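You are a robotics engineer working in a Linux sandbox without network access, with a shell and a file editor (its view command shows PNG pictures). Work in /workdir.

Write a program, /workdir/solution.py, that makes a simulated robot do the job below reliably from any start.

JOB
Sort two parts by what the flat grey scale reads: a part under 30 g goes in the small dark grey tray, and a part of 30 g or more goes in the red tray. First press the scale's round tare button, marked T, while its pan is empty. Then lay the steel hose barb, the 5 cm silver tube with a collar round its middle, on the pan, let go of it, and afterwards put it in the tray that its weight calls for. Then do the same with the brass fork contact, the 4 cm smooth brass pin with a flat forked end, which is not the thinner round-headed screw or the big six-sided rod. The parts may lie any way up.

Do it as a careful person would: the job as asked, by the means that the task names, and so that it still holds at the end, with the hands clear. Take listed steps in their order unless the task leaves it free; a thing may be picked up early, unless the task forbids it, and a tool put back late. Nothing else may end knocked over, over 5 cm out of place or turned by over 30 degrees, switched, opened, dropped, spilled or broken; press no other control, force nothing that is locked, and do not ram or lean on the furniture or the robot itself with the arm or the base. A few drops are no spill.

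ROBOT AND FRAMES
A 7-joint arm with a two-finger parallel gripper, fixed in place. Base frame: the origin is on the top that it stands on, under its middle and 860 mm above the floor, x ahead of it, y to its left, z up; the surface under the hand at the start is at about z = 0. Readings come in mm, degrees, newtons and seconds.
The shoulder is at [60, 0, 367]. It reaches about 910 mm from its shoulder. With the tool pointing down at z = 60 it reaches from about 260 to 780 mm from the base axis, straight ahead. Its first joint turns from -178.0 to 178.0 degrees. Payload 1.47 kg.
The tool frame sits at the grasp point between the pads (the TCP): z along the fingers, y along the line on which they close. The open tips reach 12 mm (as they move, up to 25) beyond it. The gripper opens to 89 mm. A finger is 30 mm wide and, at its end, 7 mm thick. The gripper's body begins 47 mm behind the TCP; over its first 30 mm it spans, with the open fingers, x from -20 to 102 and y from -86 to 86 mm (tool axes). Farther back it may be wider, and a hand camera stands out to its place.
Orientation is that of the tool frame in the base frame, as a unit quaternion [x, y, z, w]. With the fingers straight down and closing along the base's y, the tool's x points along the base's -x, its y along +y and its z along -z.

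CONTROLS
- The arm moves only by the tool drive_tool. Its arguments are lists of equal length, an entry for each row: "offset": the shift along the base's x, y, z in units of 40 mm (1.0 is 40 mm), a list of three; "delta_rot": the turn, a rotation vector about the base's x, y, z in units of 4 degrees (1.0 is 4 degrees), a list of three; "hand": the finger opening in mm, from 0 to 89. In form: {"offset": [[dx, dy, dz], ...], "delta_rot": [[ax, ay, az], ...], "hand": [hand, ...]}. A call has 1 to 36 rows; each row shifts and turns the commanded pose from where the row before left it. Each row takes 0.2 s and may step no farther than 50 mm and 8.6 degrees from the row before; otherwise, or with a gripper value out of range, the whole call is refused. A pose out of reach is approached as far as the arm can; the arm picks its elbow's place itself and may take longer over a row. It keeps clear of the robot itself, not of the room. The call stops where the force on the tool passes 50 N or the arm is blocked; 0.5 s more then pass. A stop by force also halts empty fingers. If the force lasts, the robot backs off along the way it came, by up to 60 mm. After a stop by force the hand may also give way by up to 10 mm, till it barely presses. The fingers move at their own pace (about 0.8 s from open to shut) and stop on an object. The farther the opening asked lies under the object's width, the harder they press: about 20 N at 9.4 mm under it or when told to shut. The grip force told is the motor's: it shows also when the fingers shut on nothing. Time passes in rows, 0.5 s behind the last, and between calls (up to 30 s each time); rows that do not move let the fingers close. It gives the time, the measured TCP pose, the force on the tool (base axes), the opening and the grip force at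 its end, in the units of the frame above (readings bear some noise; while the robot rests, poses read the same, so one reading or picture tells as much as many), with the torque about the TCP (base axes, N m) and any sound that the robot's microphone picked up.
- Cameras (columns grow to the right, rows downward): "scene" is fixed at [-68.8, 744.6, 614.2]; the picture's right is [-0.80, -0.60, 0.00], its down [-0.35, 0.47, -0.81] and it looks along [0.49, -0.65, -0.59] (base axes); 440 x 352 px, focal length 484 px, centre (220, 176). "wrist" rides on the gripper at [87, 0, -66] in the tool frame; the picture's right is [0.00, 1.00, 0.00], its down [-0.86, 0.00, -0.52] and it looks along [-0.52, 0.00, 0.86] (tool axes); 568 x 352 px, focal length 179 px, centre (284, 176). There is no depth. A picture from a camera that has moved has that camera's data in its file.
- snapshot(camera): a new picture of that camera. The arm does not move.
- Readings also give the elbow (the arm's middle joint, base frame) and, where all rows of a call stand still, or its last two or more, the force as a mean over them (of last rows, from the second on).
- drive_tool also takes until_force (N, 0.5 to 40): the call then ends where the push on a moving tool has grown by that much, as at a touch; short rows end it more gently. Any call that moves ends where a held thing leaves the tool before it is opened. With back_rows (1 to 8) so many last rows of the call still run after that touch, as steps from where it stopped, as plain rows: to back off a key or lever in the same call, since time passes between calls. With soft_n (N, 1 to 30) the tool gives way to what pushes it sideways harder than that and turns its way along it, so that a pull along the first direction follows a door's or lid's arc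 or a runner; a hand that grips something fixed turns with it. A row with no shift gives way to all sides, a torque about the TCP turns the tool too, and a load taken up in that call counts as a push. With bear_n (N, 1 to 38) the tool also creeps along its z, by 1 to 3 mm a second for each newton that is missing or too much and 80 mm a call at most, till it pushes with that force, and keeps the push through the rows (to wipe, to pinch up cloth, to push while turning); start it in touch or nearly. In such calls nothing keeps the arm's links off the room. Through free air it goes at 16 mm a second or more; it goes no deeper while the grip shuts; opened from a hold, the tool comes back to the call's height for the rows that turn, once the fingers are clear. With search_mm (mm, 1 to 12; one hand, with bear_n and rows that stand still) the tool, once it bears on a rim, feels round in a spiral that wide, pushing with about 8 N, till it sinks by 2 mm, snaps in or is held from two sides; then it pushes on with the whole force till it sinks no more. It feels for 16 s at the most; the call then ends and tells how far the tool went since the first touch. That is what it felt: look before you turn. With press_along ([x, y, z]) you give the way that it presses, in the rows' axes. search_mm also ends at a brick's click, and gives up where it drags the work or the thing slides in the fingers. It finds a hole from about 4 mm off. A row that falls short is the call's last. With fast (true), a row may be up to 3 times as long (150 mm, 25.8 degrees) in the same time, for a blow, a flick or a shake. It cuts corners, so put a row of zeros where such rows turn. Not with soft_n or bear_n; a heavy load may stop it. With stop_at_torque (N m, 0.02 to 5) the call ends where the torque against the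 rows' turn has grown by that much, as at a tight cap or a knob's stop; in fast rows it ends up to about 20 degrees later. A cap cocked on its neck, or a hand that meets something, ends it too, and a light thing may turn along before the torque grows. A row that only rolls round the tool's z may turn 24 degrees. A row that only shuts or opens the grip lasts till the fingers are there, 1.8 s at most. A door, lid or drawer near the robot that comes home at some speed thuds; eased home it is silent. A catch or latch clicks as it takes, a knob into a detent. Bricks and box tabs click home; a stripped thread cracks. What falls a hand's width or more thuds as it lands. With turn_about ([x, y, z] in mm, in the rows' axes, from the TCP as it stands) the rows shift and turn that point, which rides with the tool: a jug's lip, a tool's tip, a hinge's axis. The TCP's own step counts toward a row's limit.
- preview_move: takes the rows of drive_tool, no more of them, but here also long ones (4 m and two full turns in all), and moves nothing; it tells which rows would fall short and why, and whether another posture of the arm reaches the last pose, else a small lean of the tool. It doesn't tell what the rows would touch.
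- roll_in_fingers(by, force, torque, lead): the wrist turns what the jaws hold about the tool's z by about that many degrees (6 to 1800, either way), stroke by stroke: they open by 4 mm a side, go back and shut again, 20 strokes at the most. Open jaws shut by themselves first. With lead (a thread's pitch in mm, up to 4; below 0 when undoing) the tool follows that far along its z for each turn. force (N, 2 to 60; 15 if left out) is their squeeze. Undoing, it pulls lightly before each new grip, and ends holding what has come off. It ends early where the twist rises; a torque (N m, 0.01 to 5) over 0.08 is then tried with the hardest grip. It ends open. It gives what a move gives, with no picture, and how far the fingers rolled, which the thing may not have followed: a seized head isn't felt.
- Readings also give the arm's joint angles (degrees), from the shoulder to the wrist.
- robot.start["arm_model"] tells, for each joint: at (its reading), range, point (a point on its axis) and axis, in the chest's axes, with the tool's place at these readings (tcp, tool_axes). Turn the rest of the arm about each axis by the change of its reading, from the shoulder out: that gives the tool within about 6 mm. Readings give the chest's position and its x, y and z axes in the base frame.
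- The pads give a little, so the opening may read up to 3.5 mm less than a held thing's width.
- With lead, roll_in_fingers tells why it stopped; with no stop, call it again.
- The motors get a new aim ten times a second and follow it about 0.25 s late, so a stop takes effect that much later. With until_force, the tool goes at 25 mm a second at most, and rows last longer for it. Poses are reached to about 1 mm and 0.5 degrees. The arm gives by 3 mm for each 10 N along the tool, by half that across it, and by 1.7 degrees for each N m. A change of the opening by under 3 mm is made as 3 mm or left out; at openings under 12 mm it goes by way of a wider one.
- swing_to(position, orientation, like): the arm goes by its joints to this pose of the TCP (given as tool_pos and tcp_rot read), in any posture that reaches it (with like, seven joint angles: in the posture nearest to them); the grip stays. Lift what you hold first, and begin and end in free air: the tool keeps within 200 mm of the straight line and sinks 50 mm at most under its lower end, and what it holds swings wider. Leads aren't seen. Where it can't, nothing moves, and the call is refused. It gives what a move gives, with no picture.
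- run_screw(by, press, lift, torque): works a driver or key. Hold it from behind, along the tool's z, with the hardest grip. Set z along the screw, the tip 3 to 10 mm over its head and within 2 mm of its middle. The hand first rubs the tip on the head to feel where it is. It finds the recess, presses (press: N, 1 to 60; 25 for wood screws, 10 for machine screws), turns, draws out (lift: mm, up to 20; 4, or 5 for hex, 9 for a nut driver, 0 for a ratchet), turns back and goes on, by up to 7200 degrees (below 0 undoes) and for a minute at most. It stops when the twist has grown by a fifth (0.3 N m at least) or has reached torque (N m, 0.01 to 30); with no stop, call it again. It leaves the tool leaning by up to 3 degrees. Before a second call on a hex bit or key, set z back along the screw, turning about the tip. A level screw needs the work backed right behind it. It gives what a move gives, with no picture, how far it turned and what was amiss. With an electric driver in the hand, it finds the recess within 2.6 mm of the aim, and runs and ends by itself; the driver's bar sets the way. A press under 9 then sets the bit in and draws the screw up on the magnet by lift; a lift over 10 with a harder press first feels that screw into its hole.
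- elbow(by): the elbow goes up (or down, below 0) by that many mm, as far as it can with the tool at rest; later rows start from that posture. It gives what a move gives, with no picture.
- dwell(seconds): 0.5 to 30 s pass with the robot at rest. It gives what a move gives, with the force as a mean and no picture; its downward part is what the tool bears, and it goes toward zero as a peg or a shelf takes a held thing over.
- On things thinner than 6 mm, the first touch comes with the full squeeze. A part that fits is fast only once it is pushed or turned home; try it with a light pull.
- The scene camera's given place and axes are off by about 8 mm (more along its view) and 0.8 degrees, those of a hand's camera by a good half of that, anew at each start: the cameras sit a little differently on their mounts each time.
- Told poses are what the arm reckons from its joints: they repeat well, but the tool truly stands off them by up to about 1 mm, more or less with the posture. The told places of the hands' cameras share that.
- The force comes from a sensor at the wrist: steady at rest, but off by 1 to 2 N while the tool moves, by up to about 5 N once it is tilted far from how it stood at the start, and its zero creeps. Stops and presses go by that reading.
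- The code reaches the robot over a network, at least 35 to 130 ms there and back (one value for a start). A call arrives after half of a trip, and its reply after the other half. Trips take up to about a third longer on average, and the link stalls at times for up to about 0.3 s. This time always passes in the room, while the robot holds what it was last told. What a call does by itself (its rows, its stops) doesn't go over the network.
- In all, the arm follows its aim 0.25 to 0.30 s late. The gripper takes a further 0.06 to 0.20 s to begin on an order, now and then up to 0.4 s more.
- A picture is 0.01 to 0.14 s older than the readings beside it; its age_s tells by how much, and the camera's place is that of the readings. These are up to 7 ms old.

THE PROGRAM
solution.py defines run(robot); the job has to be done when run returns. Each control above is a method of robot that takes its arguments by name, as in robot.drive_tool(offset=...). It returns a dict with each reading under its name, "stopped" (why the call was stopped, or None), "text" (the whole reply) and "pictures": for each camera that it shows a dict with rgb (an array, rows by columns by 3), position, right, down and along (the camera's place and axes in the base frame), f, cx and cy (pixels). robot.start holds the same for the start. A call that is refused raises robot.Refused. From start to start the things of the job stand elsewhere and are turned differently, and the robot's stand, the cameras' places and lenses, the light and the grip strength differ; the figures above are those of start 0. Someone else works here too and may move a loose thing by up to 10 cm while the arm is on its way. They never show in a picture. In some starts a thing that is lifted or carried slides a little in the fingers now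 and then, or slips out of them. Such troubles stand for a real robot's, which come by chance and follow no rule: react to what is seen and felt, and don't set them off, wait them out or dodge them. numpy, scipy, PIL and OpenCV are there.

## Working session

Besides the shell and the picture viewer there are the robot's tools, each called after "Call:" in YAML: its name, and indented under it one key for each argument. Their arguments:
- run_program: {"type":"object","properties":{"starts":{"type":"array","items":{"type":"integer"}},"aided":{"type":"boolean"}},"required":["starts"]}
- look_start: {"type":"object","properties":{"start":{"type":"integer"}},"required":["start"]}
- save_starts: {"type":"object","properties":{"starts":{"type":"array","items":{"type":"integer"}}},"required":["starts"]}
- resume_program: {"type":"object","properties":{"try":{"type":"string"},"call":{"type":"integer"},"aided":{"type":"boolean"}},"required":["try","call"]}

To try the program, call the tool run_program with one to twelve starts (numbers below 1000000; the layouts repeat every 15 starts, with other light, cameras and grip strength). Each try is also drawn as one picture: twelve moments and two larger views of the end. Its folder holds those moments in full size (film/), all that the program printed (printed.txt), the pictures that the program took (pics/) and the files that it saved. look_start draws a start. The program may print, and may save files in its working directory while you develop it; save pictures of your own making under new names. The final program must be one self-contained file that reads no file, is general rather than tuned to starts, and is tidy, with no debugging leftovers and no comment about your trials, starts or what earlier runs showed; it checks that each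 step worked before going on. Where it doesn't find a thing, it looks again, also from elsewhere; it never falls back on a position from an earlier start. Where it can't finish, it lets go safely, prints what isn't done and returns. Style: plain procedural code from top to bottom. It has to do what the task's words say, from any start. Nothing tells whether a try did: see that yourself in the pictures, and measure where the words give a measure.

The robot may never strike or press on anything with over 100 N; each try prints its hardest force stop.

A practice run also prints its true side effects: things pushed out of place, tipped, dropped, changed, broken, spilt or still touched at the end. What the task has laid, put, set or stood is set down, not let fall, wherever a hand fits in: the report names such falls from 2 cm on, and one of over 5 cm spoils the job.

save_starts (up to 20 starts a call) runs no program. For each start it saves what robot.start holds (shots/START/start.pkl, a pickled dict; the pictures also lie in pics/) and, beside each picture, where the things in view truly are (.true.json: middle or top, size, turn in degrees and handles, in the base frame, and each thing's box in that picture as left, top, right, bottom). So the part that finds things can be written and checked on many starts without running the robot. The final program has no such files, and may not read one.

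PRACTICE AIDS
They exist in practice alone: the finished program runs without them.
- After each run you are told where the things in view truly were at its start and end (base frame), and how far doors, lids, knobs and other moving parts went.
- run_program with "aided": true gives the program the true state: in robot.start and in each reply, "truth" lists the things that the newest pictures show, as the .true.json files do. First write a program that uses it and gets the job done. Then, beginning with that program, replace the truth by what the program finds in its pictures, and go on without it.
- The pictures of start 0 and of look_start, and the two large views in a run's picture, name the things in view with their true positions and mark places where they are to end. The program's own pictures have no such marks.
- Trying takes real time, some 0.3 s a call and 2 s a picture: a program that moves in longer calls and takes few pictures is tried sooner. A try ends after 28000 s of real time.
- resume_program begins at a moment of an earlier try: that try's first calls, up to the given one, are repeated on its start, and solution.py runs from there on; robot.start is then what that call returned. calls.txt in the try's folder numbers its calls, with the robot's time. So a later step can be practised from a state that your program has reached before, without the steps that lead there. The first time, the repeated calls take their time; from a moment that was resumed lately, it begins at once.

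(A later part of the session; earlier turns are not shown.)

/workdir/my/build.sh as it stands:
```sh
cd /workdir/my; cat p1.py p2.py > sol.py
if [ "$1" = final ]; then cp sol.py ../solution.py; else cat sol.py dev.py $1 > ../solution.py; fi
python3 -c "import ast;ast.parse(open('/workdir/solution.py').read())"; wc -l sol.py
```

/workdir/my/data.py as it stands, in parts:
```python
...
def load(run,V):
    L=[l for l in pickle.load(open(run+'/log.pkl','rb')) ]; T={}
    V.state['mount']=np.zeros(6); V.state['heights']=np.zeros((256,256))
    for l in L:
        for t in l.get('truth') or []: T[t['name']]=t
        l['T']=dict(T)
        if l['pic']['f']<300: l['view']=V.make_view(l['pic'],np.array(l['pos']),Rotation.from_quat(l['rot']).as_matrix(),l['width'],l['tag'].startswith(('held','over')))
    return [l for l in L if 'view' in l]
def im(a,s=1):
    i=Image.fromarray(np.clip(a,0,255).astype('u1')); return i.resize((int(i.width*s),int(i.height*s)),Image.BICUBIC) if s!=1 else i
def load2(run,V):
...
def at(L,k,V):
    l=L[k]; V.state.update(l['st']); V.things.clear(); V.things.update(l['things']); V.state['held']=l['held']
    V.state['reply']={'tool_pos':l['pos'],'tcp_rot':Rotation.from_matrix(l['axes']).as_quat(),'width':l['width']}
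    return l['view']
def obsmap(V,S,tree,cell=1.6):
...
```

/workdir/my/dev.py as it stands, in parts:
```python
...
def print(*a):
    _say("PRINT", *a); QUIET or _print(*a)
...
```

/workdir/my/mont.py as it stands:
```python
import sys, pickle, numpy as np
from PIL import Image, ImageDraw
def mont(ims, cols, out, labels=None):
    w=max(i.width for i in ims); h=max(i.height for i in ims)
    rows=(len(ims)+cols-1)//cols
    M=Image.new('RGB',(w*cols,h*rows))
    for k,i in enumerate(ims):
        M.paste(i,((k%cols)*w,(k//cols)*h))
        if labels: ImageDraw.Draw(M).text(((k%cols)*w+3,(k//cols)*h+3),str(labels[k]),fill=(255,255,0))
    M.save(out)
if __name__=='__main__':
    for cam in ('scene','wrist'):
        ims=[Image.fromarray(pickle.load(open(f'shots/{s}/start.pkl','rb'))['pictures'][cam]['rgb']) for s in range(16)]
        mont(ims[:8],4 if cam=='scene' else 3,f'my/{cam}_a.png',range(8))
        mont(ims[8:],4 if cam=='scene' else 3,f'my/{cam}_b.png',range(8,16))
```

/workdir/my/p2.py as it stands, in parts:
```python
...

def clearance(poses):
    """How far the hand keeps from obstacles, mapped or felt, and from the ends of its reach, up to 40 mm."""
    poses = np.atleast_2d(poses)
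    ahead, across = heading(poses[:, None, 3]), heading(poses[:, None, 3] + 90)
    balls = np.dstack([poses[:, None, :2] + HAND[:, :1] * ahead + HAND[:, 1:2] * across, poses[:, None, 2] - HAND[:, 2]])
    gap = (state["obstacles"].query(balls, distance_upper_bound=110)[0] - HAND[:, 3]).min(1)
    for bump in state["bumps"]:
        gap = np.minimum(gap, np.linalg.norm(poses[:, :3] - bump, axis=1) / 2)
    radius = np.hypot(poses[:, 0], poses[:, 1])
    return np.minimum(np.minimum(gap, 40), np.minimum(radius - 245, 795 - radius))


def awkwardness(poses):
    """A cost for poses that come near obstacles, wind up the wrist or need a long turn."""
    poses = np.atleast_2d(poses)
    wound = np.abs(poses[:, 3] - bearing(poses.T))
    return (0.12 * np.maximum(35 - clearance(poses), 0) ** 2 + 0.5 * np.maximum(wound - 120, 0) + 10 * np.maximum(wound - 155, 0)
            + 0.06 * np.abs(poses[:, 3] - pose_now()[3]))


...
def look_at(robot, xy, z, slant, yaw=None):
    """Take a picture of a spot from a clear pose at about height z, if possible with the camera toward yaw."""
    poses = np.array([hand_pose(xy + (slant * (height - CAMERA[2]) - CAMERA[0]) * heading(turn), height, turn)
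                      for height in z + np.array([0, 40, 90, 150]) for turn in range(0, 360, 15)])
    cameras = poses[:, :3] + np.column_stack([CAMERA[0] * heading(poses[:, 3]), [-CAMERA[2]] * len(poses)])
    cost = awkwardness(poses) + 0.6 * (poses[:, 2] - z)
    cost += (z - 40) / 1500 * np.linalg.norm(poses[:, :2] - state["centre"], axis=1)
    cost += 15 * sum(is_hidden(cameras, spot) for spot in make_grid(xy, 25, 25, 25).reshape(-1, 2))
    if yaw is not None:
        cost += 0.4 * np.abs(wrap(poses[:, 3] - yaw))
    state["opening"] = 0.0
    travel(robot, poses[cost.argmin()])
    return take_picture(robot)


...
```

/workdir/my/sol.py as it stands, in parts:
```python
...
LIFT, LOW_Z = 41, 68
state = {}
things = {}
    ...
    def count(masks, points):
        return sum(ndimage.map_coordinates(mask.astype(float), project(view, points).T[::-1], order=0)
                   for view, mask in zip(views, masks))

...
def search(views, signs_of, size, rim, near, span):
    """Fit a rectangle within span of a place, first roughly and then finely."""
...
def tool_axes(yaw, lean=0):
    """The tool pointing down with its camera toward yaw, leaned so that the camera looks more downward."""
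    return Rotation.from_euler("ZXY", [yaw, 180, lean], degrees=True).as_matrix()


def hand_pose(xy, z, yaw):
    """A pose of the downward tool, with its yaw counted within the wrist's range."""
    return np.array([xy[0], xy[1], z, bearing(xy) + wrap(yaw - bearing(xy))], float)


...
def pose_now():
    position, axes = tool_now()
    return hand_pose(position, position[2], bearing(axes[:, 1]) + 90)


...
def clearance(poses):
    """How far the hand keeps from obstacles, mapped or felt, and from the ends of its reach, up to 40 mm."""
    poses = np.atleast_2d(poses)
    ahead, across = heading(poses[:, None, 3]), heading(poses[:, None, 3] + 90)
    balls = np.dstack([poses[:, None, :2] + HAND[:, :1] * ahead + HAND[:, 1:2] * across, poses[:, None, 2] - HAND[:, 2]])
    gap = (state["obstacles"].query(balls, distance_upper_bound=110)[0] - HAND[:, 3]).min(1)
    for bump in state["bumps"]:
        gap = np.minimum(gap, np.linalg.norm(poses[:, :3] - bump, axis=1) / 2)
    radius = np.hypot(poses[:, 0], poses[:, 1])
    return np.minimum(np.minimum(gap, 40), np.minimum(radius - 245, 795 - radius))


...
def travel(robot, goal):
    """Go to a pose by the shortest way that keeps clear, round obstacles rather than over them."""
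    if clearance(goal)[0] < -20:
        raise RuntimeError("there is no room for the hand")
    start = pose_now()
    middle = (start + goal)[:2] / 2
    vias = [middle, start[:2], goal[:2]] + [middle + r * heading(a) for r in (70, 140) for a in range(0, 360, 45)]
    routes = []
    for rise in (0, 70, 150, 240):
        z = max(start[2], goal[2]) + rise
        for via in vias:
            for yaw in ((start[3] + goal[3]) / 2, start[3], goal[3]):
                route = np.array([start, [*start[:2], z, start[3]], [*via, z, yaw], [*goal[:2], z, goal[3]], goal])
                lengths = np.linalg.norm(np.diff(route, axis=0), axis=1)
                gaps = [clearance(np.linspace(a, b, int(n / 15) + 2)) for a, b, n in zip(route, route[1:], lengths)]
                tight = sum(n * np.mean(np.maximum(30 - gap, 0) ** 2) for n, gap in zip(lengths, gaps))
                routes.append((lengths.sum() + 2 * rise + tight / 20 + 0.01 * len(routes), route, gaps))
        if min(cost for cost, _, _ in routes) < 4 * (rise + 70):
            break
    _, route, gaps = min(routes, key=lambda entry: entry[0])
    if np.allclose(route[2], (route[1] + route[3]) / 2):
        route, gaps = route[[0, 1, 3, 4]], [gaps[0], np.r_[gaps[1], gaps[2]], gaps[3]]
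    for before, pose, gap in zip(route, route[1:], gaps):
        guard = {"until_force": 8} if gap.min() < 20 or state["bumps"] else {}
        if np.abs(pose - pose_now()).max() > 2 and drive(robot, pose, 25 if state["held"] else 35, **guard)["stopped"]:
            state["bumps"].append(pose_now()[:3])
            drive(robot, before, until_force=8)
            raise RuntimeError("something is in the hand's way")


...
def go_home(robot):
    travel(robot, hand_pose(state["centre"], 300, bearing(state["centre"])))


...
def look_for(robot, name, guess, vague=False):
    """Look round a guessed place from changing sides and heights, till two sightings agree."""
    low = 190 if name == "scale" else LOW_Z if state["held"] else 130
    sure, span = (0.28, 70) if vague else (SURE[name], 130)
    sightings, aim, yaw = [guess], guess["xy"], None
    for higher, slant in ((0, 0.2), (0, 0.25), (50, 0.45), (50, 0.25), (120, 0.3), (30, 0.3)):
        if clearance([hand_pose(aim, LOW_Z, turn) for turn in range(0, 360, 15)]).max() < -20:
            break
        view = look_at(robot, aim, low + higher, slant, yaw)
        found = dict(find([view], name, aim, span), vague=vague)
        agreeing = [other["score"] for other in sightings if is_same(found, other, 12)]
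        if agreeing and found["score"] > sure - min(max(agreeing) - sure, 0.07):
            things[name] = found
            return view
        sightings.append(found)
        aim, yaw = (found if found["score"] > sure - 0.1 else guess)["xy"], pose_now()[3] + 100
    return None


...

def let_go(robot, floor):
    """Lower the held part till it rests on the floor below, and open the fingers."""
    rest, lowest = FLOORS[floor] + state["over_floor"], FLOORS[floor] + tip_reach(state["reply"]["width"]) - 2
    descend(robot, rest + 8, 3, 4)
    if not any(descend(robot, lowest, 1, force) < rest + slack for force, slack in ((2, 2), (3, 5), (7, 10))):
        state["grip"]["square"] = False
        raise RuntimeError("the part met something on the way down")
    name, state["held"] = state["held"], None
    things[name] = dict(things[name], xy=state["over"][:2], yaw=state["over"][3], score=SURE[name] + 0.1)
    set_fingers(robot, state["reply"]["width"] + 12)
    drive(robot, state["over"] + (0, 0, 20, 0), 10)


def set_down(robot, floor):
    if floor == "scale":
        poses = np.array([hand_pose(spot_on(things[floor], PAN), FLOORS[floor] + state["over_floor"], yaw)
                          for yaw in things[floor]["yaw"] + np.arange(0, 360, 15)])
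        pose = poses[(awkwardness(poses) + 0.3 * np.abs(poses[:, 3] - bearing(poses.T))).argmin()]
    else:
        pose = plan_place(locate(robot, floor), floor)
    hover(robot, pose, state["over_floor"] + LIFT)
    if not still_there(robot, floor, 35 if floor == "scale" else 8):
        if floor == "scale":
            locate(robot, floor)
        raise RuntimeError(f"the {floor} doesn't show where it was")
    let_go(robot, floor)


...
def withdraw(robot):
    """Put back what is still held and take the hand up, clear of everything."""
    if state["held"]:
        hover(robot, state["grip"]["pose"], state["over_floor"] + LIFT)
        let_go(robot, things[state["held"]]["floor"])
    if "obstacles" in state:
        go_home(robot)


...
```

View /workdir/runs/023_start104/film.png

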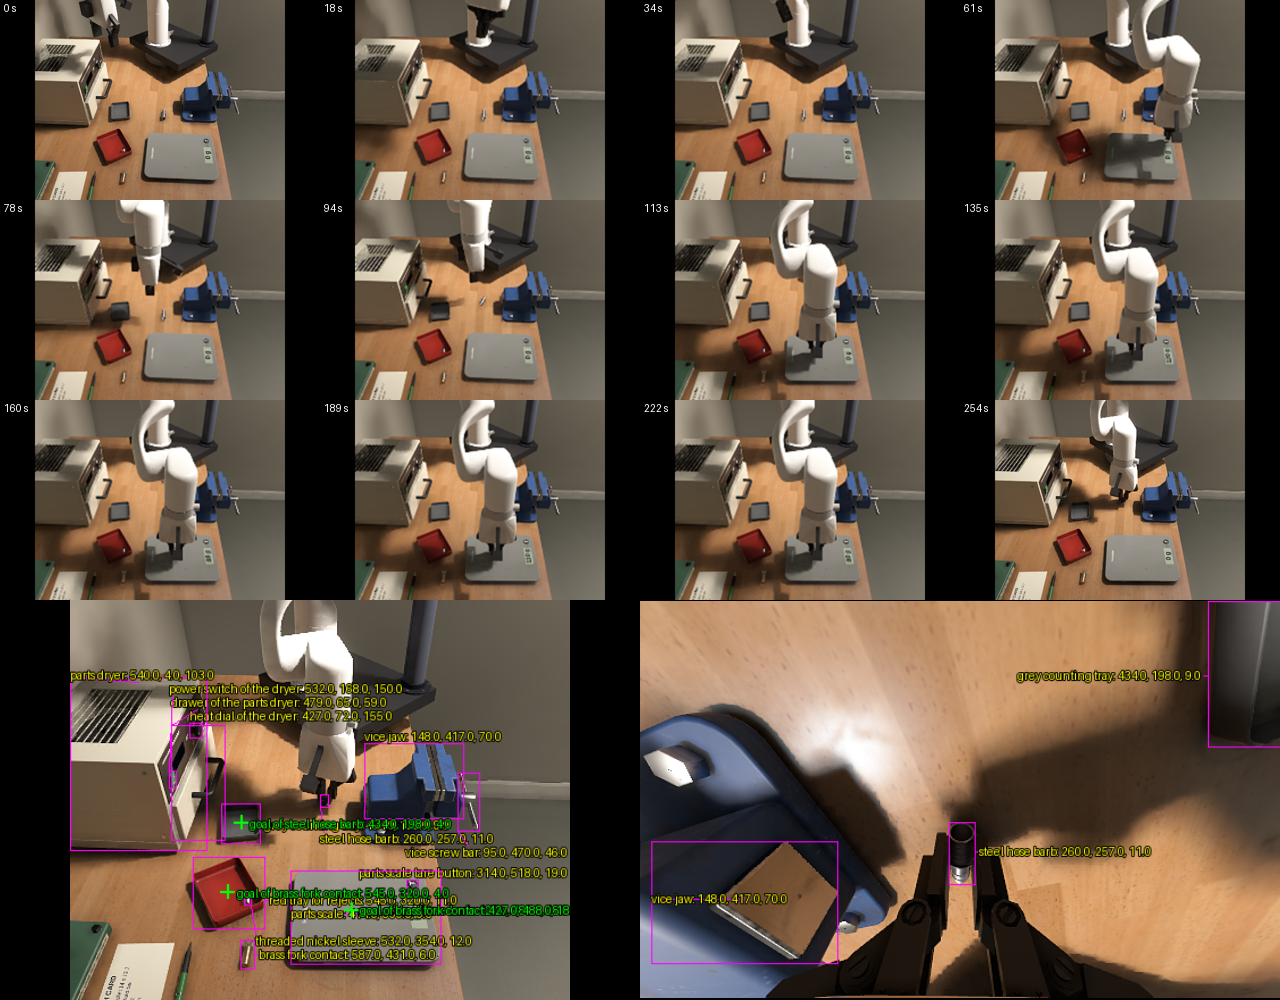

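```bash
cd /workdir; tail -16 runs/023_start104/trace.txt | cut -c1-150; for s in 96 111; do echo == $s; grep -n -B14 -A14 "hand's way" runs/023_start$s/trace.txt | grep -v picture | cut -c1-170; done
```

```text
 242.5 PRINT Stopped: too many tries with the hose barb. Not done: weigh and sort the hose barb; weigh and sort the fork contact.
 242.5 drive [425.  484.3  67.2  45. ]  clear 40
 243.6   at [425.0, 483.4, 66.6] yaw 45 w 14.4 F [0.1, 0.0, -0.3] E [250.0, 170.1, 520.1] J [38, 49, 18, 92, -20, 42, 20]  
 243.6 drive [346.8 302.8  67.2  36. ]  clear 40
 245.8   at [346.6, 302.3, 67.3] yaw 36 w 14.1 F [-0.5, 0.2, 0.0] E [199.0, 90.9, 613.9] J [28, 24, 15, 139, -20, 19, 25]  
 245.8 drive [268.6 261.2  67.2  27. ]  clear 29
 247.2   at [268.1, 261.8, 67.7] yaw 27 w 14.1 F [0.0, 0.0, -0.2] E [156.0, 80.2, 637.0] J [34, 15, 13, 155, -19, 11, 39]  
 247.2 drive [268.6 261.2  34.2  27. ] {'until_force': 4} clear 14
 250.1   at [268.7, 261.9, 40.9] yaw 27 w 14.1 F [0.3, 0.2, 0.1] E [177.0, 101.8, 621.0] J [39, 21, 7, 154, -23, 6, 42] STOP stopped in row 12: the fo
 250.1 drive [268.6 261.2  22.8  27. ] {'until_force': 2} clear 10
 251.3   at [268.7, 262.0, 40.8] yaw 27 w 14.1 F [0.3, 0.2, 0.5] E [177.0, 101.8, 621.0] J [39, 21, 7, 154, -23, 6, 42] STOP stopped in row 3: the for
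 251.3 drive [268.6 261.2  22.8  27. ] {'until_force': 3} clear 10
 252.4   at [268.6, 262.1, 40.7] yaw 27 w 14.1 F [0.1, 0.0, 1.3] E [176.1, 103.0, 621.0] J [39, 21, 7, 154, -24, 6, 42] STOP stopped in row 2: the for
 252.4 drive [268.6 261.2  22.8  27. ] {'until_force': 7} clear 10
 254.0   at [268.9, 262.2, 40.3] yaw 27 w 14.1 F [-0.1, 0.3, 1.6] E [174.9, 105.1, 621.1] J [41, 21, 6, 153, -24, 6, 43] STOP stopped in row 5: the fo
 254.0 PRINT The hand could not withdraw: the part met something on the way down.
== 96
262- 246.4   at [667.8, 68.8, 32.0] yaw -49 w 13.3 F [0.3, 0.0, -0.4] E [324.1, 26.0, 503.0] J [5, 53, 1, 90, -1, 38, 56] STOP stopped in row 9: the force on the tool cha
263- 246.4 drive [667.5  69.1  26.8 -49. ] {'until_force': 3} clear -4
264- 247.8   at [667.9, 68.8, 31.5] yaw -49 w 13.3 F [-0.1, 0.1, -0.5] E [324.1, 26.8, 500.8] J [6, 53, 1, 89, -1, 38, 57] STOP stopped in row 4: the force on the tool ch
265- 248.8   at [668.0, 68.9, 31.5] yaw -49 w 25.5 F [-0.1, 0.2, -0.2] E [324.1, 26.8, 500.8] J [6, 53, 1, 89, -1, 38, 56]  
266- 248.8 drive [667.5  69.1  87.  -49. ]  clear -4
267- 250.7   at [666.3, 69.4, 86.9] yaw -49 w 25.5 F [0.2, 0.1, -0.2] E [304.8, 26.0, 534.0] J [6, 46, 1, 92, -1, 43, 56]  
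268- 250.7 drive [666.3  69.4 170.  -48.8] {'until_force': 8} clear -3
269- 255.3   at [667.0, 69.2, 170.1] yaw -49 w 0.0 F [0.0, 0.3, -0.2] E [277.1, 21.9, 570.1] J [6, 37, 1, 92, 0, 51, 55]  
270- 255.3 drive [596.9  49.3 170.   20.6] {'until_force': 8} clear -5
271- 258.8   at [597.1, 49.3, 170.5] yaw 21 w 0.0 F [-0.3, 0.2, -0.2] E [231.2, -9.0, 610.0] J [-7, 25, 13, 112, -9, 44, -9]  
272- 258.8 drive [667.5  29.3 170.   90. ] {'until_force': 8} clear -5
273- 262.8   at [661.8, 41.8, 168.1] yaw 91 w 0.0 F [0.1, -0.1, -0.3] E [278.9, -39.0, 565.2] J [-16, 39, 24, 92, -19, 53, -76] STOP stopped in row 10: the arm was blocke
274- 262.8 drive [596.9  49.3 170.   20.6] {'until_force': 8} clear -5
275- 266.1   at [597.2, 49.3, 169.5] yaw 21 w 0.0 F [0.0, -0.1, -0.5] E [232.1, -7.8, 610.1] J [-6, 25, 13, 112, -8, 44, -10]  
276: 266.1 PRINT Trying again: something is in the hand's way.
277- 266.1 drive [633.7 102.9 169.5 -45. ] {'until_force': 8} clear -4
278- 270.0   at [634.3, 103.2, 169.8] yaw -45 w 0.0 F [-0.3, -0.3, -0.5] E [257.9, 33.1, 587.0] J [9, 32, 1, 100, 0, 48, 55]  
279- 270.0 drive [633.7 102.9 130.  -45. ] {'until_force': 8} clear 6
280- 272.2   at [633.4, 103.1, 130.4] yaw -45 w 0.0 F [-0.2, 0.0, -0.2] E [271.9, 37.1, 573.0] J [10, 36, 0, 100, -1, 44, 56]  
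281- 273.4   at [633.3, 103.0, 130.3] yaw -45 w 0.0 F [-0.3, -0.1, -0.2] E [271.9, 37.1, 573.0] J [10, 36, 0, 100, -1, 44, 56]  
283- 273.4 FIND_PART ['fork contact'] 0.67 [665.6  71.6] 130 red tray (0.3s)
284- 273.4 PRINT The fork contact lies in the red tray.
285- 273.4 drive [633.3 103.  300.  -45.2] {'until_force': 8} clear 7
286- 282.1   at [633.7, 102.7, 299.7] yaw -45 w 0.0 F [0.2, 0.0, -0.9] E [218.8, 28.1, 617.0] J [10, 23, 1, 92, 0, 65, 55]  
287- 282.1 drive [580.1 131.3 300.  -45.2] {'until_force': 8} clear 7
288- 285.2   at [579.8, 132.2, 299.9] yaw -45 w 0.0 F [-0.2, 0.1, -0.7] E [177.1, 28.1, 638.9] J [12, 14, 2, 104, 0, 62, 60]  
289- 285.2 drive [427.9 258.6 300.   31.1] {'until_force': 8} clear 21
290- 293.9   at [428.2, 258.4, 300.1] yaw 31 w 0.0 F [-0.1, 0.3, -0.5] E [92.9, 26.0, 662.0] J [21, -2, 14, 124, 0, 58, 4]  
== 111
289- 249.4   at [666.6, 72.2, 38.6] yaw -63 w 13.3 F [0.0, 0.7, -0.7] E [322.0, 24.1, 507.1] J [5, 52, 2, 90, -3, 38, 72]  
290- 249.4 drive [666.6  72.5  26.8 -63. ] {'until_force': 2} clear -6
291- 252.0   at [666.7, 72.2, 30.5] yaw -63 w 13.3 F [-0.4, 0.7, 0.4] E [324.1, 23.8, 502.0] J [5, 53, 2, 90, -3, 38, 72] STOP stopped in row 10: the force on the tool ch
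292- 253.1   at [666.7, 72.2, 30.4] yaw -63 w 25.7 F [-0.2, 1.0, -0.1] E [324.1, 23.8, 502.0] J [5, 53, 2, 90, -3, 38, 72]  
293- 253.1 drive [666.6  72.5  87.5 -63. ]  clear -6
294- 254.9   at [665.8, 73.2, 87.6] yaw -63 w 25.7 F [0.1, 0.5, -0.1] E [305.3, 23.1, 535.0] J [5, 46, 2, 92, -3, 42, 72]  
295- 254.9 drive [665.8  73.2 170.  -63.3] {'until_force': 8} clear -5
296- 259.1   at [667.0, 72.9, 170.2] yaw -63 w 0.0 F [0.0, 0.6, -0.4] E [277.9, 22.0, 568.8] J [5, 37, 2, 91, -2, 52, 72]  
297- 259.1 drive [567.2 152.  170.  -63.3] {'until_force': 8} clear -6
298- 264.8   at [566.5, 152.7, 170.3] yaw -63 w 0.0 F [0.2, 0.8, 0.3] E [218.2, 40.0, 616.1] J [13, 23, 4, 114, -2, 43, 82]  
299- 264.8 drive [666.6  32.7 170.   90. ] {'until_force': 8} clear -2
300- 271.8   at [660.7, 44.3, 170.3] yaw 87 w 0.0 F [0.0, 0.5, -0.1] E [278.2, -46.9, 565.1] J [-19, 39, 28, 93, -22, 53, -69] STOP stopped in row 21: the arm was blocked
301- 271.8 drive [567.2 152.  170.  -63.3] {'until_force': 8} clear -2
302- 278.0   at [566.5, 151.1, 169.6] yaw -64 w 0.0 F [-0.1, 0.7, 0.1] E [218.1, 41.1, 616.0] J [14, 23, 3, 114, -2, 43, 82]  
303: 278.0 PRINT Trying again: something is in the hand's way.
304- 278.0 drive [599.6 128.7 169.6 -45. ] {'until_force': 8} clear 24
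305- 280.8   at [599.9, 128.9, 169.8] yaw -45 w 0.0 F [-0.3, 0.7, 0.0] E [239.0, 30.9, 603.2] J [8, 28, 6, 107, -4, 45, 60]  
306- 280.8 drive [632.8 106.3 169.6 -45. ] {'until_force': 8} clear 9
307- 283.0   at [632.3, 105.7, 169.5] yaw -45 w 0.0 F [-0.3, 0.8, -0.2] E [258.1, 27.2, 588.0] J [6, 32, 5, 100, -3, 48, 58]  
308- 283.0 drive [632.8 106.3 130.  -45. ] {'until_force': 8} clear 9
309- 285.1   at [632.6, 106.8, 129.9] yaw -45 w 0.0 F [0.0, 1.1, -0.2] E [272.9, 30.2, 573.0] J [7, 36, 4, 100, -4, 44, 58]  
310- 286.2   at [632.5, 106.8, 130.1] yaw -45 w 0.0 F [-0.2, 0.7, -0.2] E [272.9, 30.2, 573.0] J [7, 36, 4, 101, -4, 43, 58]  
312- 286.2 FIND_PART ['fork contact'] 0.69 [665.6  72.6] 116 red tray (0.3s)
313- 286.2 PRINT The fork contact lies in the red tray.
314- 286.2 drive [632.5 106.8 300.  -45.2] {'until_force': 8} clear 9
315- 294.4   at [632.6, 106.3, 300.1] yaw -45 w 0.0 F [0.1, 0.7, -0.4] E [221.0, 22.9, 617.0] J [7, 23, 4, 91, -2, 66, 57]  
316- 294.4 drive [629.7  82.9 300.  -45.2] {'until_force': 8} clear 9
317- 295.9   at [629.6, 83.2, 300.1] yaw -45 w 0.0 F [-0.1, 1.2, -0.4] E [215.0, 16.9, 619.9] J [5, 22, 4, 93, -2, 65, 55]  
```

```bash
cd /workdir; grep -n -B16 -A3 "did not close" runs/023_start111/trace.txt | grep -v picture | cut -c1-150; grep -A12 "did not close" runs/023_start111/trace.txt | grep FIND; cat my/show2.py; ls runs/023_start104/ runs/023_start104/film
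```

```text
83-  74.1   at [323.3, 182.6, 130.2] yaw 135 w 0.0 F [-0.3, 0.1, 0.0] E [87.1, 29.0, 662.1] J [5, -3, 31, 160, 4, 23, -103]  
85-  74.1 FIND_PART ['hose barb'] 0.79 [288.9 215. ] 45 bench (0.5s)
86-  74.1 PLAN_GRIP ['hose barb'] [295. 221.  27.  45.] open 40 w 18 cost 38  (0.0s)
87-  74.1 drive [294.9 221.  130.2  45. ]  clear 40
88-  77.9   at [295.2, 221.4, 130.1] yaw 45 w 40.2 F [-0.1, 0.2, -0.2] E [85.0, 35.0, 661.8] J [6, -3, 39, 159, 5, 24, -5]  
89-  77.9 drive [294.9 221.   81.7  45. ]  clear 40
90-  78.9   at [294.4, 220.8, 82.0] yaw 45 w 40.2 F [0.2, 0.1, 0.2] E [158.2, 39.9, 645.1] J [8, 11, 29, 158, -25, 13, 16]  
91-  79.9   at [294.3, 220.9, 82.3] yaw 45 w 40.2 F [0.1, 0.2, -0.1] E [157.1, 40.0, 646.0] J [8, 11, 29, 158, -25, 13, 16]  
93-  79.9 FIND_PART ['hose barb'] 0.69 [284.9 213. ] 45 bench (0.3s)
94-  81.0   at [294.3, 220.9, 82.3] yaw 45 w 40.2 F [-0.1, 0.0, 0.1] E [157.1, 40.0, 646.0] J [8, 11, 29, 158, -25, 13, 16]  
95-  81.0 drive [294.9 221.   26.7  45. ] {'until_force': 4} clear 24
96-  85.4   at [294.6, 220.8, 26.8] yaw 45 w 40.2 F [-0.3, 0.0, 0.3] E [208.0, 82.9, 612.1] J [28, 25, 6, 153, -45, 4, 32]  
97-  86.5   at [294.8, 221.3, 26.6] yaw 45 w 0.0 F [0.0, 0.1, 0.1] E [208.0, 82.9, 612.1] J [28, 25, 6, 153, -45, 4, 32]  
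98-  87.7   at [294.8, 221.3, 26.5] yaw 45 w 40.2 F [0.0, 0.2, 0.0] E [208.0, 82.9, 612.1] J [28, 25, 6, 153, -45, 4, 32]  
99:  87.7 PRINT Trying again: the fingers did not close on the hose barb.
100-  88.7   at [294.2, 220.8, 68.5] yaw 45 w 40.2 F [-0.2, 0.7, 0.0] E [173.1, 47.0, 638.0] J [13, 15, 23, 157, -32, 11, 21]  
101-  88.7 drive [294.2 220.8 130.   45.3]  clear 37
102-  90.0   at [294.5, 221.0, 130.1] yaw 45 w 0.0 F [0.3, 0.2, -0.1] E [81.8, 37.1, 661.9] J [0, -3, 45, 159, 6, 23, -6]  
  92.0 FIND_PART ['hose barb'] 0.72 [235.9 161. ] 42 bench (0.6s)
from data import *
ims=[];tags=[]
for a in sys.argv[1:]:
    r,ks=a.split(':'); L,_=pickle.load(open(sorted(glob.glob('/workdir/runs/*_start'+r+'/log2.pkl'))[-1],'rb'))
    for k in ks.split(','): ims.append(im(L[int(k)]['pic']['rgb'])); tags.append(r+':'+k)
mont(ims,3,'v.png',tags)
runs/023_start104/:
calls.txt
film
film.png
log2.pkl
pics
printed.txt
solution.py
trace.txt

runs/023_start104/film:
00_0s.png
01_18s.png
02_34s.png
03_61s.png
04_78s.png
05_94s.png
06_113s.png
07_135s.png
08_160s.png
09_189s.png
10_222s.png
11_254s.png
```

```bash
cd /workdir; cat my/data.py; ls runs/023_start96/film; ls my
```

```text
import pickle,glob,sys,time,numpy as np
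sys.path.insert(0,'/workdir/my')
from scipy.spatial.transform import Rotation
from PIL import Image
from mont import mont
np.set_printoptions(precision=2,suppress=True,linewidth=170)
RUNS=sorted(glob.glob('/workdir/runs/00[5-9]_start*'))
NAMES={'scale':'parts scale','grey tray':'grey counting tray','red tray':'red tray for rejects','hose barb':'steel hose barb','fork contact':'brass fork contact'}
def load(run,V):
    L=[l for l in pickle.load(open(run+'/log.pkl','rb')) ]; T={}
    V.state['mount']=np.zeros(6); V.state['heights']=np.zeros((256,256))
    for l in L:
        for t in l.get('truth') or []: T[t['name']]=t
        l['T']=dict(T)
        if l['pic']['f']<300: l['view']=V.make_view(l['pic'],np.array(l['pos']),Rotation.from_quat(l['rot']).as_matrix(),l['width'],l['tag'].startswith(('held','over')))
    return [l for l in L if 'view' in l]
def im(a,s=1):
    i=Image.fromarray(np.clip(a,0,255).astype('u1')); return i.resize((int(i.width*s),int(i.height*s)),Image.BICUBIC) if s!=1 else i
def load2(run,V):
    L,O=pickle.load(open(sorted(glob.glob('/workdir/runs/'+run+'/log2.pkl'))[-1],'rb'))
    for l in L:
        V.state.update(l['st']); l['view']=V.make_view(l['pic'],l['pos'],l['axes'],l['width'],l['held'])
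    if O is not None:
        V.state['obstacles']=V.cKDTree(O); H=np.zeros((256,256)); np.maximum.at(H,tuple((O[:,:2]/8).round().astype(int).T+128),O[:,2]); V.state['heights']=V.ndimage.maximum_filter(H,3)
    V.state.update({'ruled out':[],'missed':[],'bumps':[]})
    if hasattr(V,'map_clutter') and len(L)>13:
        at(L,13,V); V.state['clutter']=True; V.map_clutter([L[j]['view'] for j in (1,4,7,10)])
    return L
def at(L,k,V):
    l=L[k]; V.state.update(l['st']); V.things.clear(); V.things.update(l['things']); V.state['held']=l['held']
    V.state['reply']={'tool_pos':l['pos'],'tcp_rot':Rotation.from_matrix(l['axes']).as_quat(),'width':l['width']}
    return l['view']
def obsmap(V,S,tree,cell=1.6):
    import cv2,warnings; warnings.simplefilter('ignore')
    g=V.make_grid((450,250),450,450,cell); sh=[V.top_view(v,g,0) for v in S]
    base=np.nanmedian(np.array([np.where(s[...,None],r,np.nan) for r,s in sh]),0); I=np.ascontiguousarray(np.nan_to_num(base).astype('u1'))
    top={}
    for x,y,z in tree.data.tolist(): top[x,y]=max(z,top.get((x,y),0))
    for (x,y),z in top.items():
        c=cv2.applyColorMap(np.uint8([[min(255,z*0.57)]]),cv2.COLORMAP_JET)[0,0][::-1].tolist()
        cv2.circle(I,(int(x/cell),int((y+200)/cell)),1,c,-1)
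    return im(I)
00_0s.png
01_18s.png
02_35s.png
03_69s.png
04_86s.png
05_105s.png
06_124s.png
07_147s.png
08_176s.png
09_218s.png
10_259s.png
11_294s.png
base.py
bench.pkl
build.sh
collect1.py
collect2.py
collect3.py
data.py
dev.py
drops.py
glyphs.pkl
grey.pkl
lay.py
mont.py
p1.py
p1_v1.py
p2.py
p2_v1.py
scene_a.png
scene_b.png
show.py
show2.py
showlog.py
sol.py
sol_prev.py
t1.py
t10.py
t11.py
t12.py
t13.py
t14.py
t15.py
t16.py
t17.py
t18.py
t19.py
t2.py
t20.py
t21.py
t22.py
t23.py
t24.py
t25.py
t26.py
t27.py
t28.py
t29.py
t3.py
t30.py
t31.py
t32.py
t33.py
t34.py
t35.py
t36.py
t4.py
t5.py
t6.py
t7.py
t8.py
t9.py
tr.py
tr2.py
tr3.py
v.png
v1.png
v2.png
vis.py
wrist_a.png
wrist_b.png
```

```bash
cd /workdir/my
cat > t37.py <<'E'
from data import *
import sol as V
L=load2('023_start96',V)
k=len(L)-2; at(L,k,V)
S=[L[j]['view'] for j in (1,4,7,10)]
a=obsmap(V,S,V.state['obstacles'])
from PIL import ImageDraw
d=ImageDraw.Draw(a)
x,y=662/1.6,(42+200)/1.6; d.ellipse([x-30,y-30,x+30,y+30],outline='white')
d.line([x,y,279/1.6,(200-39)/1.6],fill='white')
f=Image.open('/workdir/runs/023_start96/film/10_259s.png').convert('RGB')
W=Image.new('RGB',(a.width+max(f.width,568),max(a.height,f.height+352)))
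W.paste(a,(0,0)); W.paste(f,(a.width,0)); W.paste(im(L[7]['pic']['rgb']),(a.width,f.height)); W.save('v.png')
for p in ([667.5,29.3,170,90],[661.8,41.8,168,91],[633.7,102.9,130,-45]): print(p,V.clearance(np.array(p)))
E
python3 t37.py
```

```text
[667.5, 29.3, 170, 90] [15.61]
[661.8, 41.8, 168, 91] [10.28]
[633.7, 102.9, 130, -45] [7.06]
```

View /workdir/my/v.png

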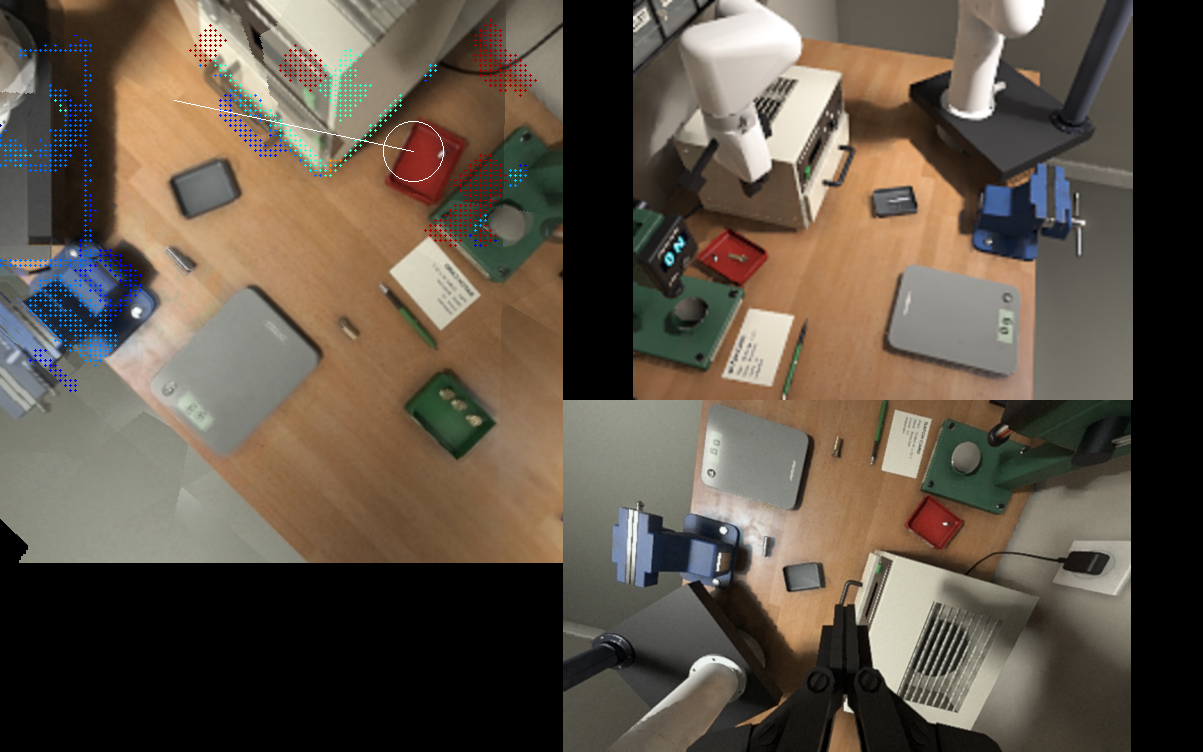

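```bash
cd /workdir; python3 - <<'E'
import glob,json
seen={}
for f in sorted(glob.glob('shots/*/pics/*.true.json')+glob.glob('shots/*/*.true.json')):
    d=json.load(open(f)); T=d if isinstance(d,list) else d.get('things',d)
    s=int(f.split('/')[1])
    if s%15!=6: continue
    for t in T:
        if t['name'] not in seen: seen[t['name']]=t
for n,t in seen.items():
    if any(w in n for w in ('cabinet','tester','dryer','lamp','shelf','wall')): print(n,{k:v for k,v in t.items() if k in('centre','middle','size','yaw','top')})
import pickle
for f in glob.glob('runs/0[0-2]*_start*/log2.pkl'):
    s=int(f.split('start')[1].split('/')[0])
    try: L,_=pickle.load(open(f,'rb'))
    except Exception: continue
    for l in L:
        for t in l.get('truth') or []:
            if 'cabinet' in t['name'] and 'drawer' not in t['name'] and ('c',s) not in seen:
                seen['c',s]=1; sc=[u for l2 in L for u in l2.get('truth') or [] if u['name']=='parts scale'][0]
                print(s,t['name'],t.get('centre'),t.get('size'),t.get('yaw'),'scale',sc['centre'])
E
```

```text
power switch of the dryer {'centre': [497.0, 62.0, 150.0]}
zero key of the tester {'centre': [735.0, 193.0, 217.0]}
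ram of the tester {'centre': [774.0, 159.0, 238.0]}
heat dial of the dryer {'centre': [392.0, -34.0, 155.0]}
lever of the compression tester {'centre': [784.0, 74.0, 335.0]}
drawer of the parts dryer {'centre': [444.0, -41.0, 59.0]}
start key of the dryer {'centre': [351.0, -89.0, 152.0]}
```

```bash
cd /workdir; python3 - <<'E'
import glob,json,pickle
seen={}
def add(s,t):
    if any(w in t['name'] for w in ('cabinet','nozzle','parts dryer','compression tester')) and (s%15,t['name']) not in seen:
        seen[s%15,t['name']]=t
for f in sorted(glob.glob('shots/*/pics/*.true.json')):
    d=json.load(open(f)); T=d if isinstance(d,list) else d.get('things',d)
    for t in T: add(int(f.split('/')[1]),t)
for f in glob.glob('runs/0[0-2]*_start*/log*.pkl'):
    s=int(f.split('start')[1].split('/')[0])
    L=pickle.load(open(f,'rb')); L=L[0] if isinstance(L,tuple) else L
    for l in L:
        for t in l.get('truth') or []: add(s,t)
for (s,n),t in sorted(seen.items()):
    if s in (6,7,12): print(s,n,t.get('centre'),t.get('size'),t.get('yaw'))
E
```

```text
6 bottom second small parts cabinet drawer [652.0, -145.0, 419.0] None None
6 bottom third small parts cabinet drawer [584.0, -214.0, 419.0] None None
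6 brass nozzle [706.0, 427.0, 11.0] [17.0, 15.0, 15.0] 45.0
6 drawer of the parts dryer [444.0, -41.0, 59.0] None None
6 lever of the compression tester [784.0, 74.0, 335.0] None None
6 parts dryer [505.0, -102.0, 103.0] [280.0, 232.0, 205.0] -135.0
6 parts dryer cord [758.0, -91.0, 39.0] None None
6 parts dryer plug [805.0, -97.0, 170.0] [36.0, 40.0, 43.0] -135.0
7 brass nozzle [706.0, 427.0, 11.0] [17.0, 15.0, 15.0] 45.0
7 drawer of the parts dryer [444.0, -41.0, 59.0] None None
7 lever of the compression tester [784.0, 74.0, 335.0] None None
7 parts dryer [505.0, -102.0, 103.0] [280.0, 232.0, 205.0] -135.0
7 parts dryer cord [758.0, -91.0, 39.0] None None
12 bottom second small parts cabinet drawer [652.0, -145.0, 419.0] None None
12 bottom third small parts cabinet drawer [584.0, -214.0, 419.0] None None
12 brass nozzle [706.0, 427.0, 11.0] [17.0, 15.0, 15.0] 45.0
12 drawer of the parts dryer [444.0, -41.0, 59.0] None None
12 lever of the compression tester [784.0, 74.0, 335.0] None None
12 parts dryer [505.0, -102.0, 103.0] [280.0, 232.0, 205.0] -135.0
```

```bash
cd /workdir/my; cp sol.py sol_prev.py; python3 - <<'E'
s=open('p2.py').read()
def rep(a,b):
    global s
    assert s.count(a)==1,a
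    s=s.replace(a,b)
rep('''    """How far the hand keeps from obstacles, mapped or felt, and from the ends of its reach, up to 40 mm."""
''','''    """How far the hand keeps from obstacles, mapped or felt, and from the ends of its reach, up to 40 mm.

    The survey doesn't show the air that the wrist needs over a high hand, so away from the middle that counts as tight.
    """
''')
rep('''    return np.minimum(np.minimum(gap, 40), np.minimum(radius - 245, 795 - radius))
''','''    headroom = (500 - poses[:, 2] - np.linalg.norm(poses[:, :2] - state["centre"], axis=1)) / 3
    return np.minimum(np.min([gap, headroom, radius - 245, 795 - radius], 0), 40)
''')
rep('''    routes = []
    for rise in (0, 70, 150, 240):
        z = max(start[2], goal[2]) + rise
        for via in vias:
''','''    low, high = sorted((start[2], goal[2]))
    routes = []
    for z in (high, max(low, LOW_Z), high + 70, high + 150, high + 240):
        for via in vias:
''')
rep('''                routes.append((lengths.sum() + 2 * rise + tight / 20 + 0.01 * len(routes), route, gaps))
        if min(cost for cost, _, _ in routes) < 4 * (rise + 70):
''','''                routes.append((lengths.sum() + 2 * abs(z - high) + tight / 20 + 0.01 * len(routes), route, gaps))
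        if min(cost for cost, _, _ in routes) < 4 * (z - high + 70):
''')
rep('''        if clearance([hand_pose(aim, LOW_Z, turn) for turn in range(0, 360, 15)]).max() < -20:
            break
''','''        if any(clearance([hand_pose(aim, z, turn) for turn in range(0, 360, 15)]).max() < -15 for z in (LOW_Z, low + higher)):
            continue
''')
rep('''def let_go(robot, floor):
    """Lower the held part till it rests on the floor below, and open the fingers."""
''','''def let_go(robot, floor, early):
    """Lower the held part till it rests on the floor below, at most so many mm early, and open the fingers."""
''')
rep("((2, 2), (3, 5), (7, 10))","((2, 2), (3, 5), (7, early))")
rep('''def set_down(robot, floor):
''','''def set_down(robot, floor):
    """Lay the held part on the pan or in a tray.

    An early touch on the open pan is a part that hangs low in the fingers; over a tray it could be the rim.
    """
''')
rep('''    let_go(robot, floor)
''','''    let_go(robot, floor, LIFT if floor == "scale" else 10)
''')
rep('''        let_go(robot, things[state["held"]]["floor"])''','''        let_go(robot, things[state["held"]]["floor"], 2 * LIFT)''')
open('p2.py','w').write(s)
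E
sh build.sh
cat > t38.py <<'E'
# fake robot: sequence of looks at the far tray; worst wrist position toward the wall cabinet, old vs new
from data import *
import importlib
for mod in ('sol_prev','sol'):
    V=importlib.import_module(mod)
    for run in ('*_start51','*_start66','*_start81','*_start96','*_start111'):
        try: L=load2(run,V)
        except Exception as e: print(run,e); continue
        at(L,len(L)-1,V); V.state['held']=None; V.state['opening']=0
        path=[]
        def drive(robot,goal,step=35,**g):
            a=V.pose_now(); path.extend(np.linspace(a,goal,12))
            V.state['reply']={'tool_pos':goal[:3],'tcp_rot':Rotation.from_matrix(V.tool_axes(goal[3])).as_quat(),'stopped':None,'width':0}
            return V.state['reply']
        V.drive=drive; ends=[]
        V.take_picture=lambda r: ends.append(np.round(V.pose_now()).astype(int).tolist())
        V.find=lambda *a: dict(score=-1,xy=np.zeros(2),yaw=0)
        drive(None,np.array([667,69,87,-50.])); path.clear()
        try: V.look_for(None,'fork contact',dict(xy=np.array([667,69.]),yaw=0,score=.6)); V.go_home(None)
        except RuntimeError as e: print(e)
        P=np.array(path); n=(P[:,1]-P[:,0])*.707; hi=P[:,2]>100
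        print(mod,run,'worst n',n[hi].min().round(),np.round(P[hi][n[hi].argmin()]),ends)
E
python3 t38.py
```

```text
925 sol.py
sol_prev *_start51 worst n -430.0 [675.  67. 250. -15.] [[633, 103, 130, -45], [640, 42, 130, 45], [650, 86, 180, 135], [675, 82, 220, -120], [675, 67, 250, -15], [667, 62, 200, 90]]
sol_prev *_start66 worst n -433.0 [648.  36. 130.  60.] [[633, 103, 130, -45], [648, 36, 130, 60], [631, 90, 220, 150], [649, 87, 180, -45], [661, 63, 250, -135], [653, 83, 160, -45]]
sol_prev *_start81 worst n -423.0 [667.  69. 103. -50.] [[633, 103, 130, -45], [640, 96, 130, -45], [646, 81, 180, 150], [649, 87, 180, -45], [653, 55, 290, -135], [653, 83, 160, -45]]
sol_prev *_start96 worst n -456.0 [677.  32. 170. 105.] [[667, 29, 170, 90], [677, 32, 130, 105], [667, 27, 220, -90], [649, 87, 180, -45], [653, 55, 290, -135], [653, 83, 160, -45]]
sol_prev *_start111 worst n -423.0 [667.  69. 103. -50.] [[633, 103, 130, -45], [640, 96, 130, -45], [646, 81, 180, 150], [649, 87, 180, -45], [653, 55, 290, -135], [653, 83, 160, -45]]
sol *_start51 worst n -423.0 [667.  69. 103. -50.] [[633, 103, 130, -45], [640, 42, 130, 45], [650, 86, 180, 135], [654, 91, 180, -60], [653, 83, 160, -45]]
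sol *_start66 worst n -433.0 [648.  36. 130.  60.] [[633, 103, 130, -45], [648, 36, 130, 60], [646, 81, 180, 150], [649, 87, 180, -45], [653, 83, 160, -45]]
sol *_start81 worst n -404.0 [653.  83. 180. -45.] [[633, 103, 130, -45], [640, 96, 130, -45], [650, 86, 180, 135], [649, 87, 180, -45], [653, 83, 160, -45]]
sol *_start96 worst n -442.0 [657.  32. 130.  75.] [[633, 103, 130, -45], [657, 32, 130, 75], [646, 81, 180, 150], [649, 87, 180, -45], [653, 83, 160, -45]]
sol *_start111 worst n -404.0 [653.  83. 180. -45.] [[633, 103, 130, -45], [640, 96, 130, -45], [650, 86, 180, 135], [649, 87, 180, -45], [653, 83, 160, -45]]
```

```bash
cd /workdir/my; python3 - <<'E'
s=open('p2.py').read()
def rep(a,b):
    global s
    assert s.count(a)==1,a
    s=s.replace(a,b)
rep('''def clearance(poses):
    """How far the hand keeps from obstacles, mapped or felt, and from the ends of its reach, up to 40 mm.

    The survey doesn't show the air that the wrist needs over a high hand, so away from the middle that counts as tight.
    """
''','''def headroom(poses):
    """The room granted to the wrist, whose air no picture shows: less for poses that are high and far from the middle."""
    return (500 - poses[:, 2] - np.linalg.norm(poses[:, :2] - state["centre"], axis=1)) / 3


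def clearance(poses):
    """How far the hand keeps from obstacles, mapped or felt, and from the ends of its reach, up to 40 mm."""
''')
rep('''    headroom = (500 - poses[:, 2] - np.linalg.norm(poses[:, :2] - state["centre"], axis=1)) / 3
    return np.minimum(np.min([gap, headroom, radius''','''    return np.minimum(np.min([gap, headroom(poses), radius''')
rep('''    cost = awkwardness(poses) + 0.6 * (poses[:, 2] - z)
    cost += (z - 40) / 1500 * np.linalg.norm(poses[:, :2] - state["centre"], axis=1)
''','''    cost = awkwardness(poses) + 0.6 * (poses[:, 2] - z) + 4 * np.maximum(50 - headroom(poses), 0)
''')
open('p2.py','w').write(s)
E
sh build.sh; python3 t38.py | grep -v prev
cat > t39.py <<'E'
# per let_go: width at grip, width at release, touch height minus expected
import glob,re
for f in sorted(glob.glob('/workdir/runs/0[12][0-9]_*/trace.txt')):
    L=open(f).read().splitlines(); out=[]
    for i,l in enumerate(L):
        if "'until_force': 2}" in l:
            j=i-2; m=re.search(r'drive \[ ?(\S+) +(\S+) +(\S+)',L[j])
            if not m: continue
            rest=float(m[3])-8; k=i+1
            while k+1<len(L) and 'until_force' in L[k+1] and 'drive' in L[k+1]: k+=2
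            m=re.search(r'at \[\S+ \S+ (\S+)\] yaw \S+ w (\S+)',L[k])
            if m and abs(float(m[1])-rest)>3: out.append('%+.0f w%s'%(float(m[1])-rest,m[2]))
    if out: print(f.split('/')[-2],out[:4])
E
python3 t39.py
```

```text
925 sol.py
sol *_start51 worst n -423.0 [667.  69. 103. -50.] [[633, 103, 130, -45], [640, 96, 130, -45], [655, 90, 180, 120], [649, 87, 180, -45], [653, 83, 160, -45]]
sol *_start66 worst n -404.0 [653.  83. 180. -45.] [[633, 103, 130, -45], [640, 96, 130, -45], [646, 81, 180, 150], [649, 87, 180, -45], [653, 83, 160, -45]]
sol *_start81 worst n -404.0 [653.  83. 180. -45.] [[633, 103, 130, -45], [640, 96, 130, -45], [650, 86, 180, 135], [649, 87, 180, -45], [653, 83, 160, -45]]
sol *_start96 worst n -404.0 [653.  83. 180. -45.] [[633, 103, 130, -45], [640, 96, 130, -45], [646, 81, 180, 150], [649, 87, 180, -45], [653, 83, 160, -45]]
sol *_start111 worst n -404.0 [653.  83. 180. -45.] [[633, 103, 130, -45], [640, 96, 130, -45], [650, 86, 180, 135], [649, 87, 180, -45], [653, 83, 160, -45]]
023_start104 ['+15 w14.4', '+15 w14.4', '+15 w14.4', '+15 w14.4']
```

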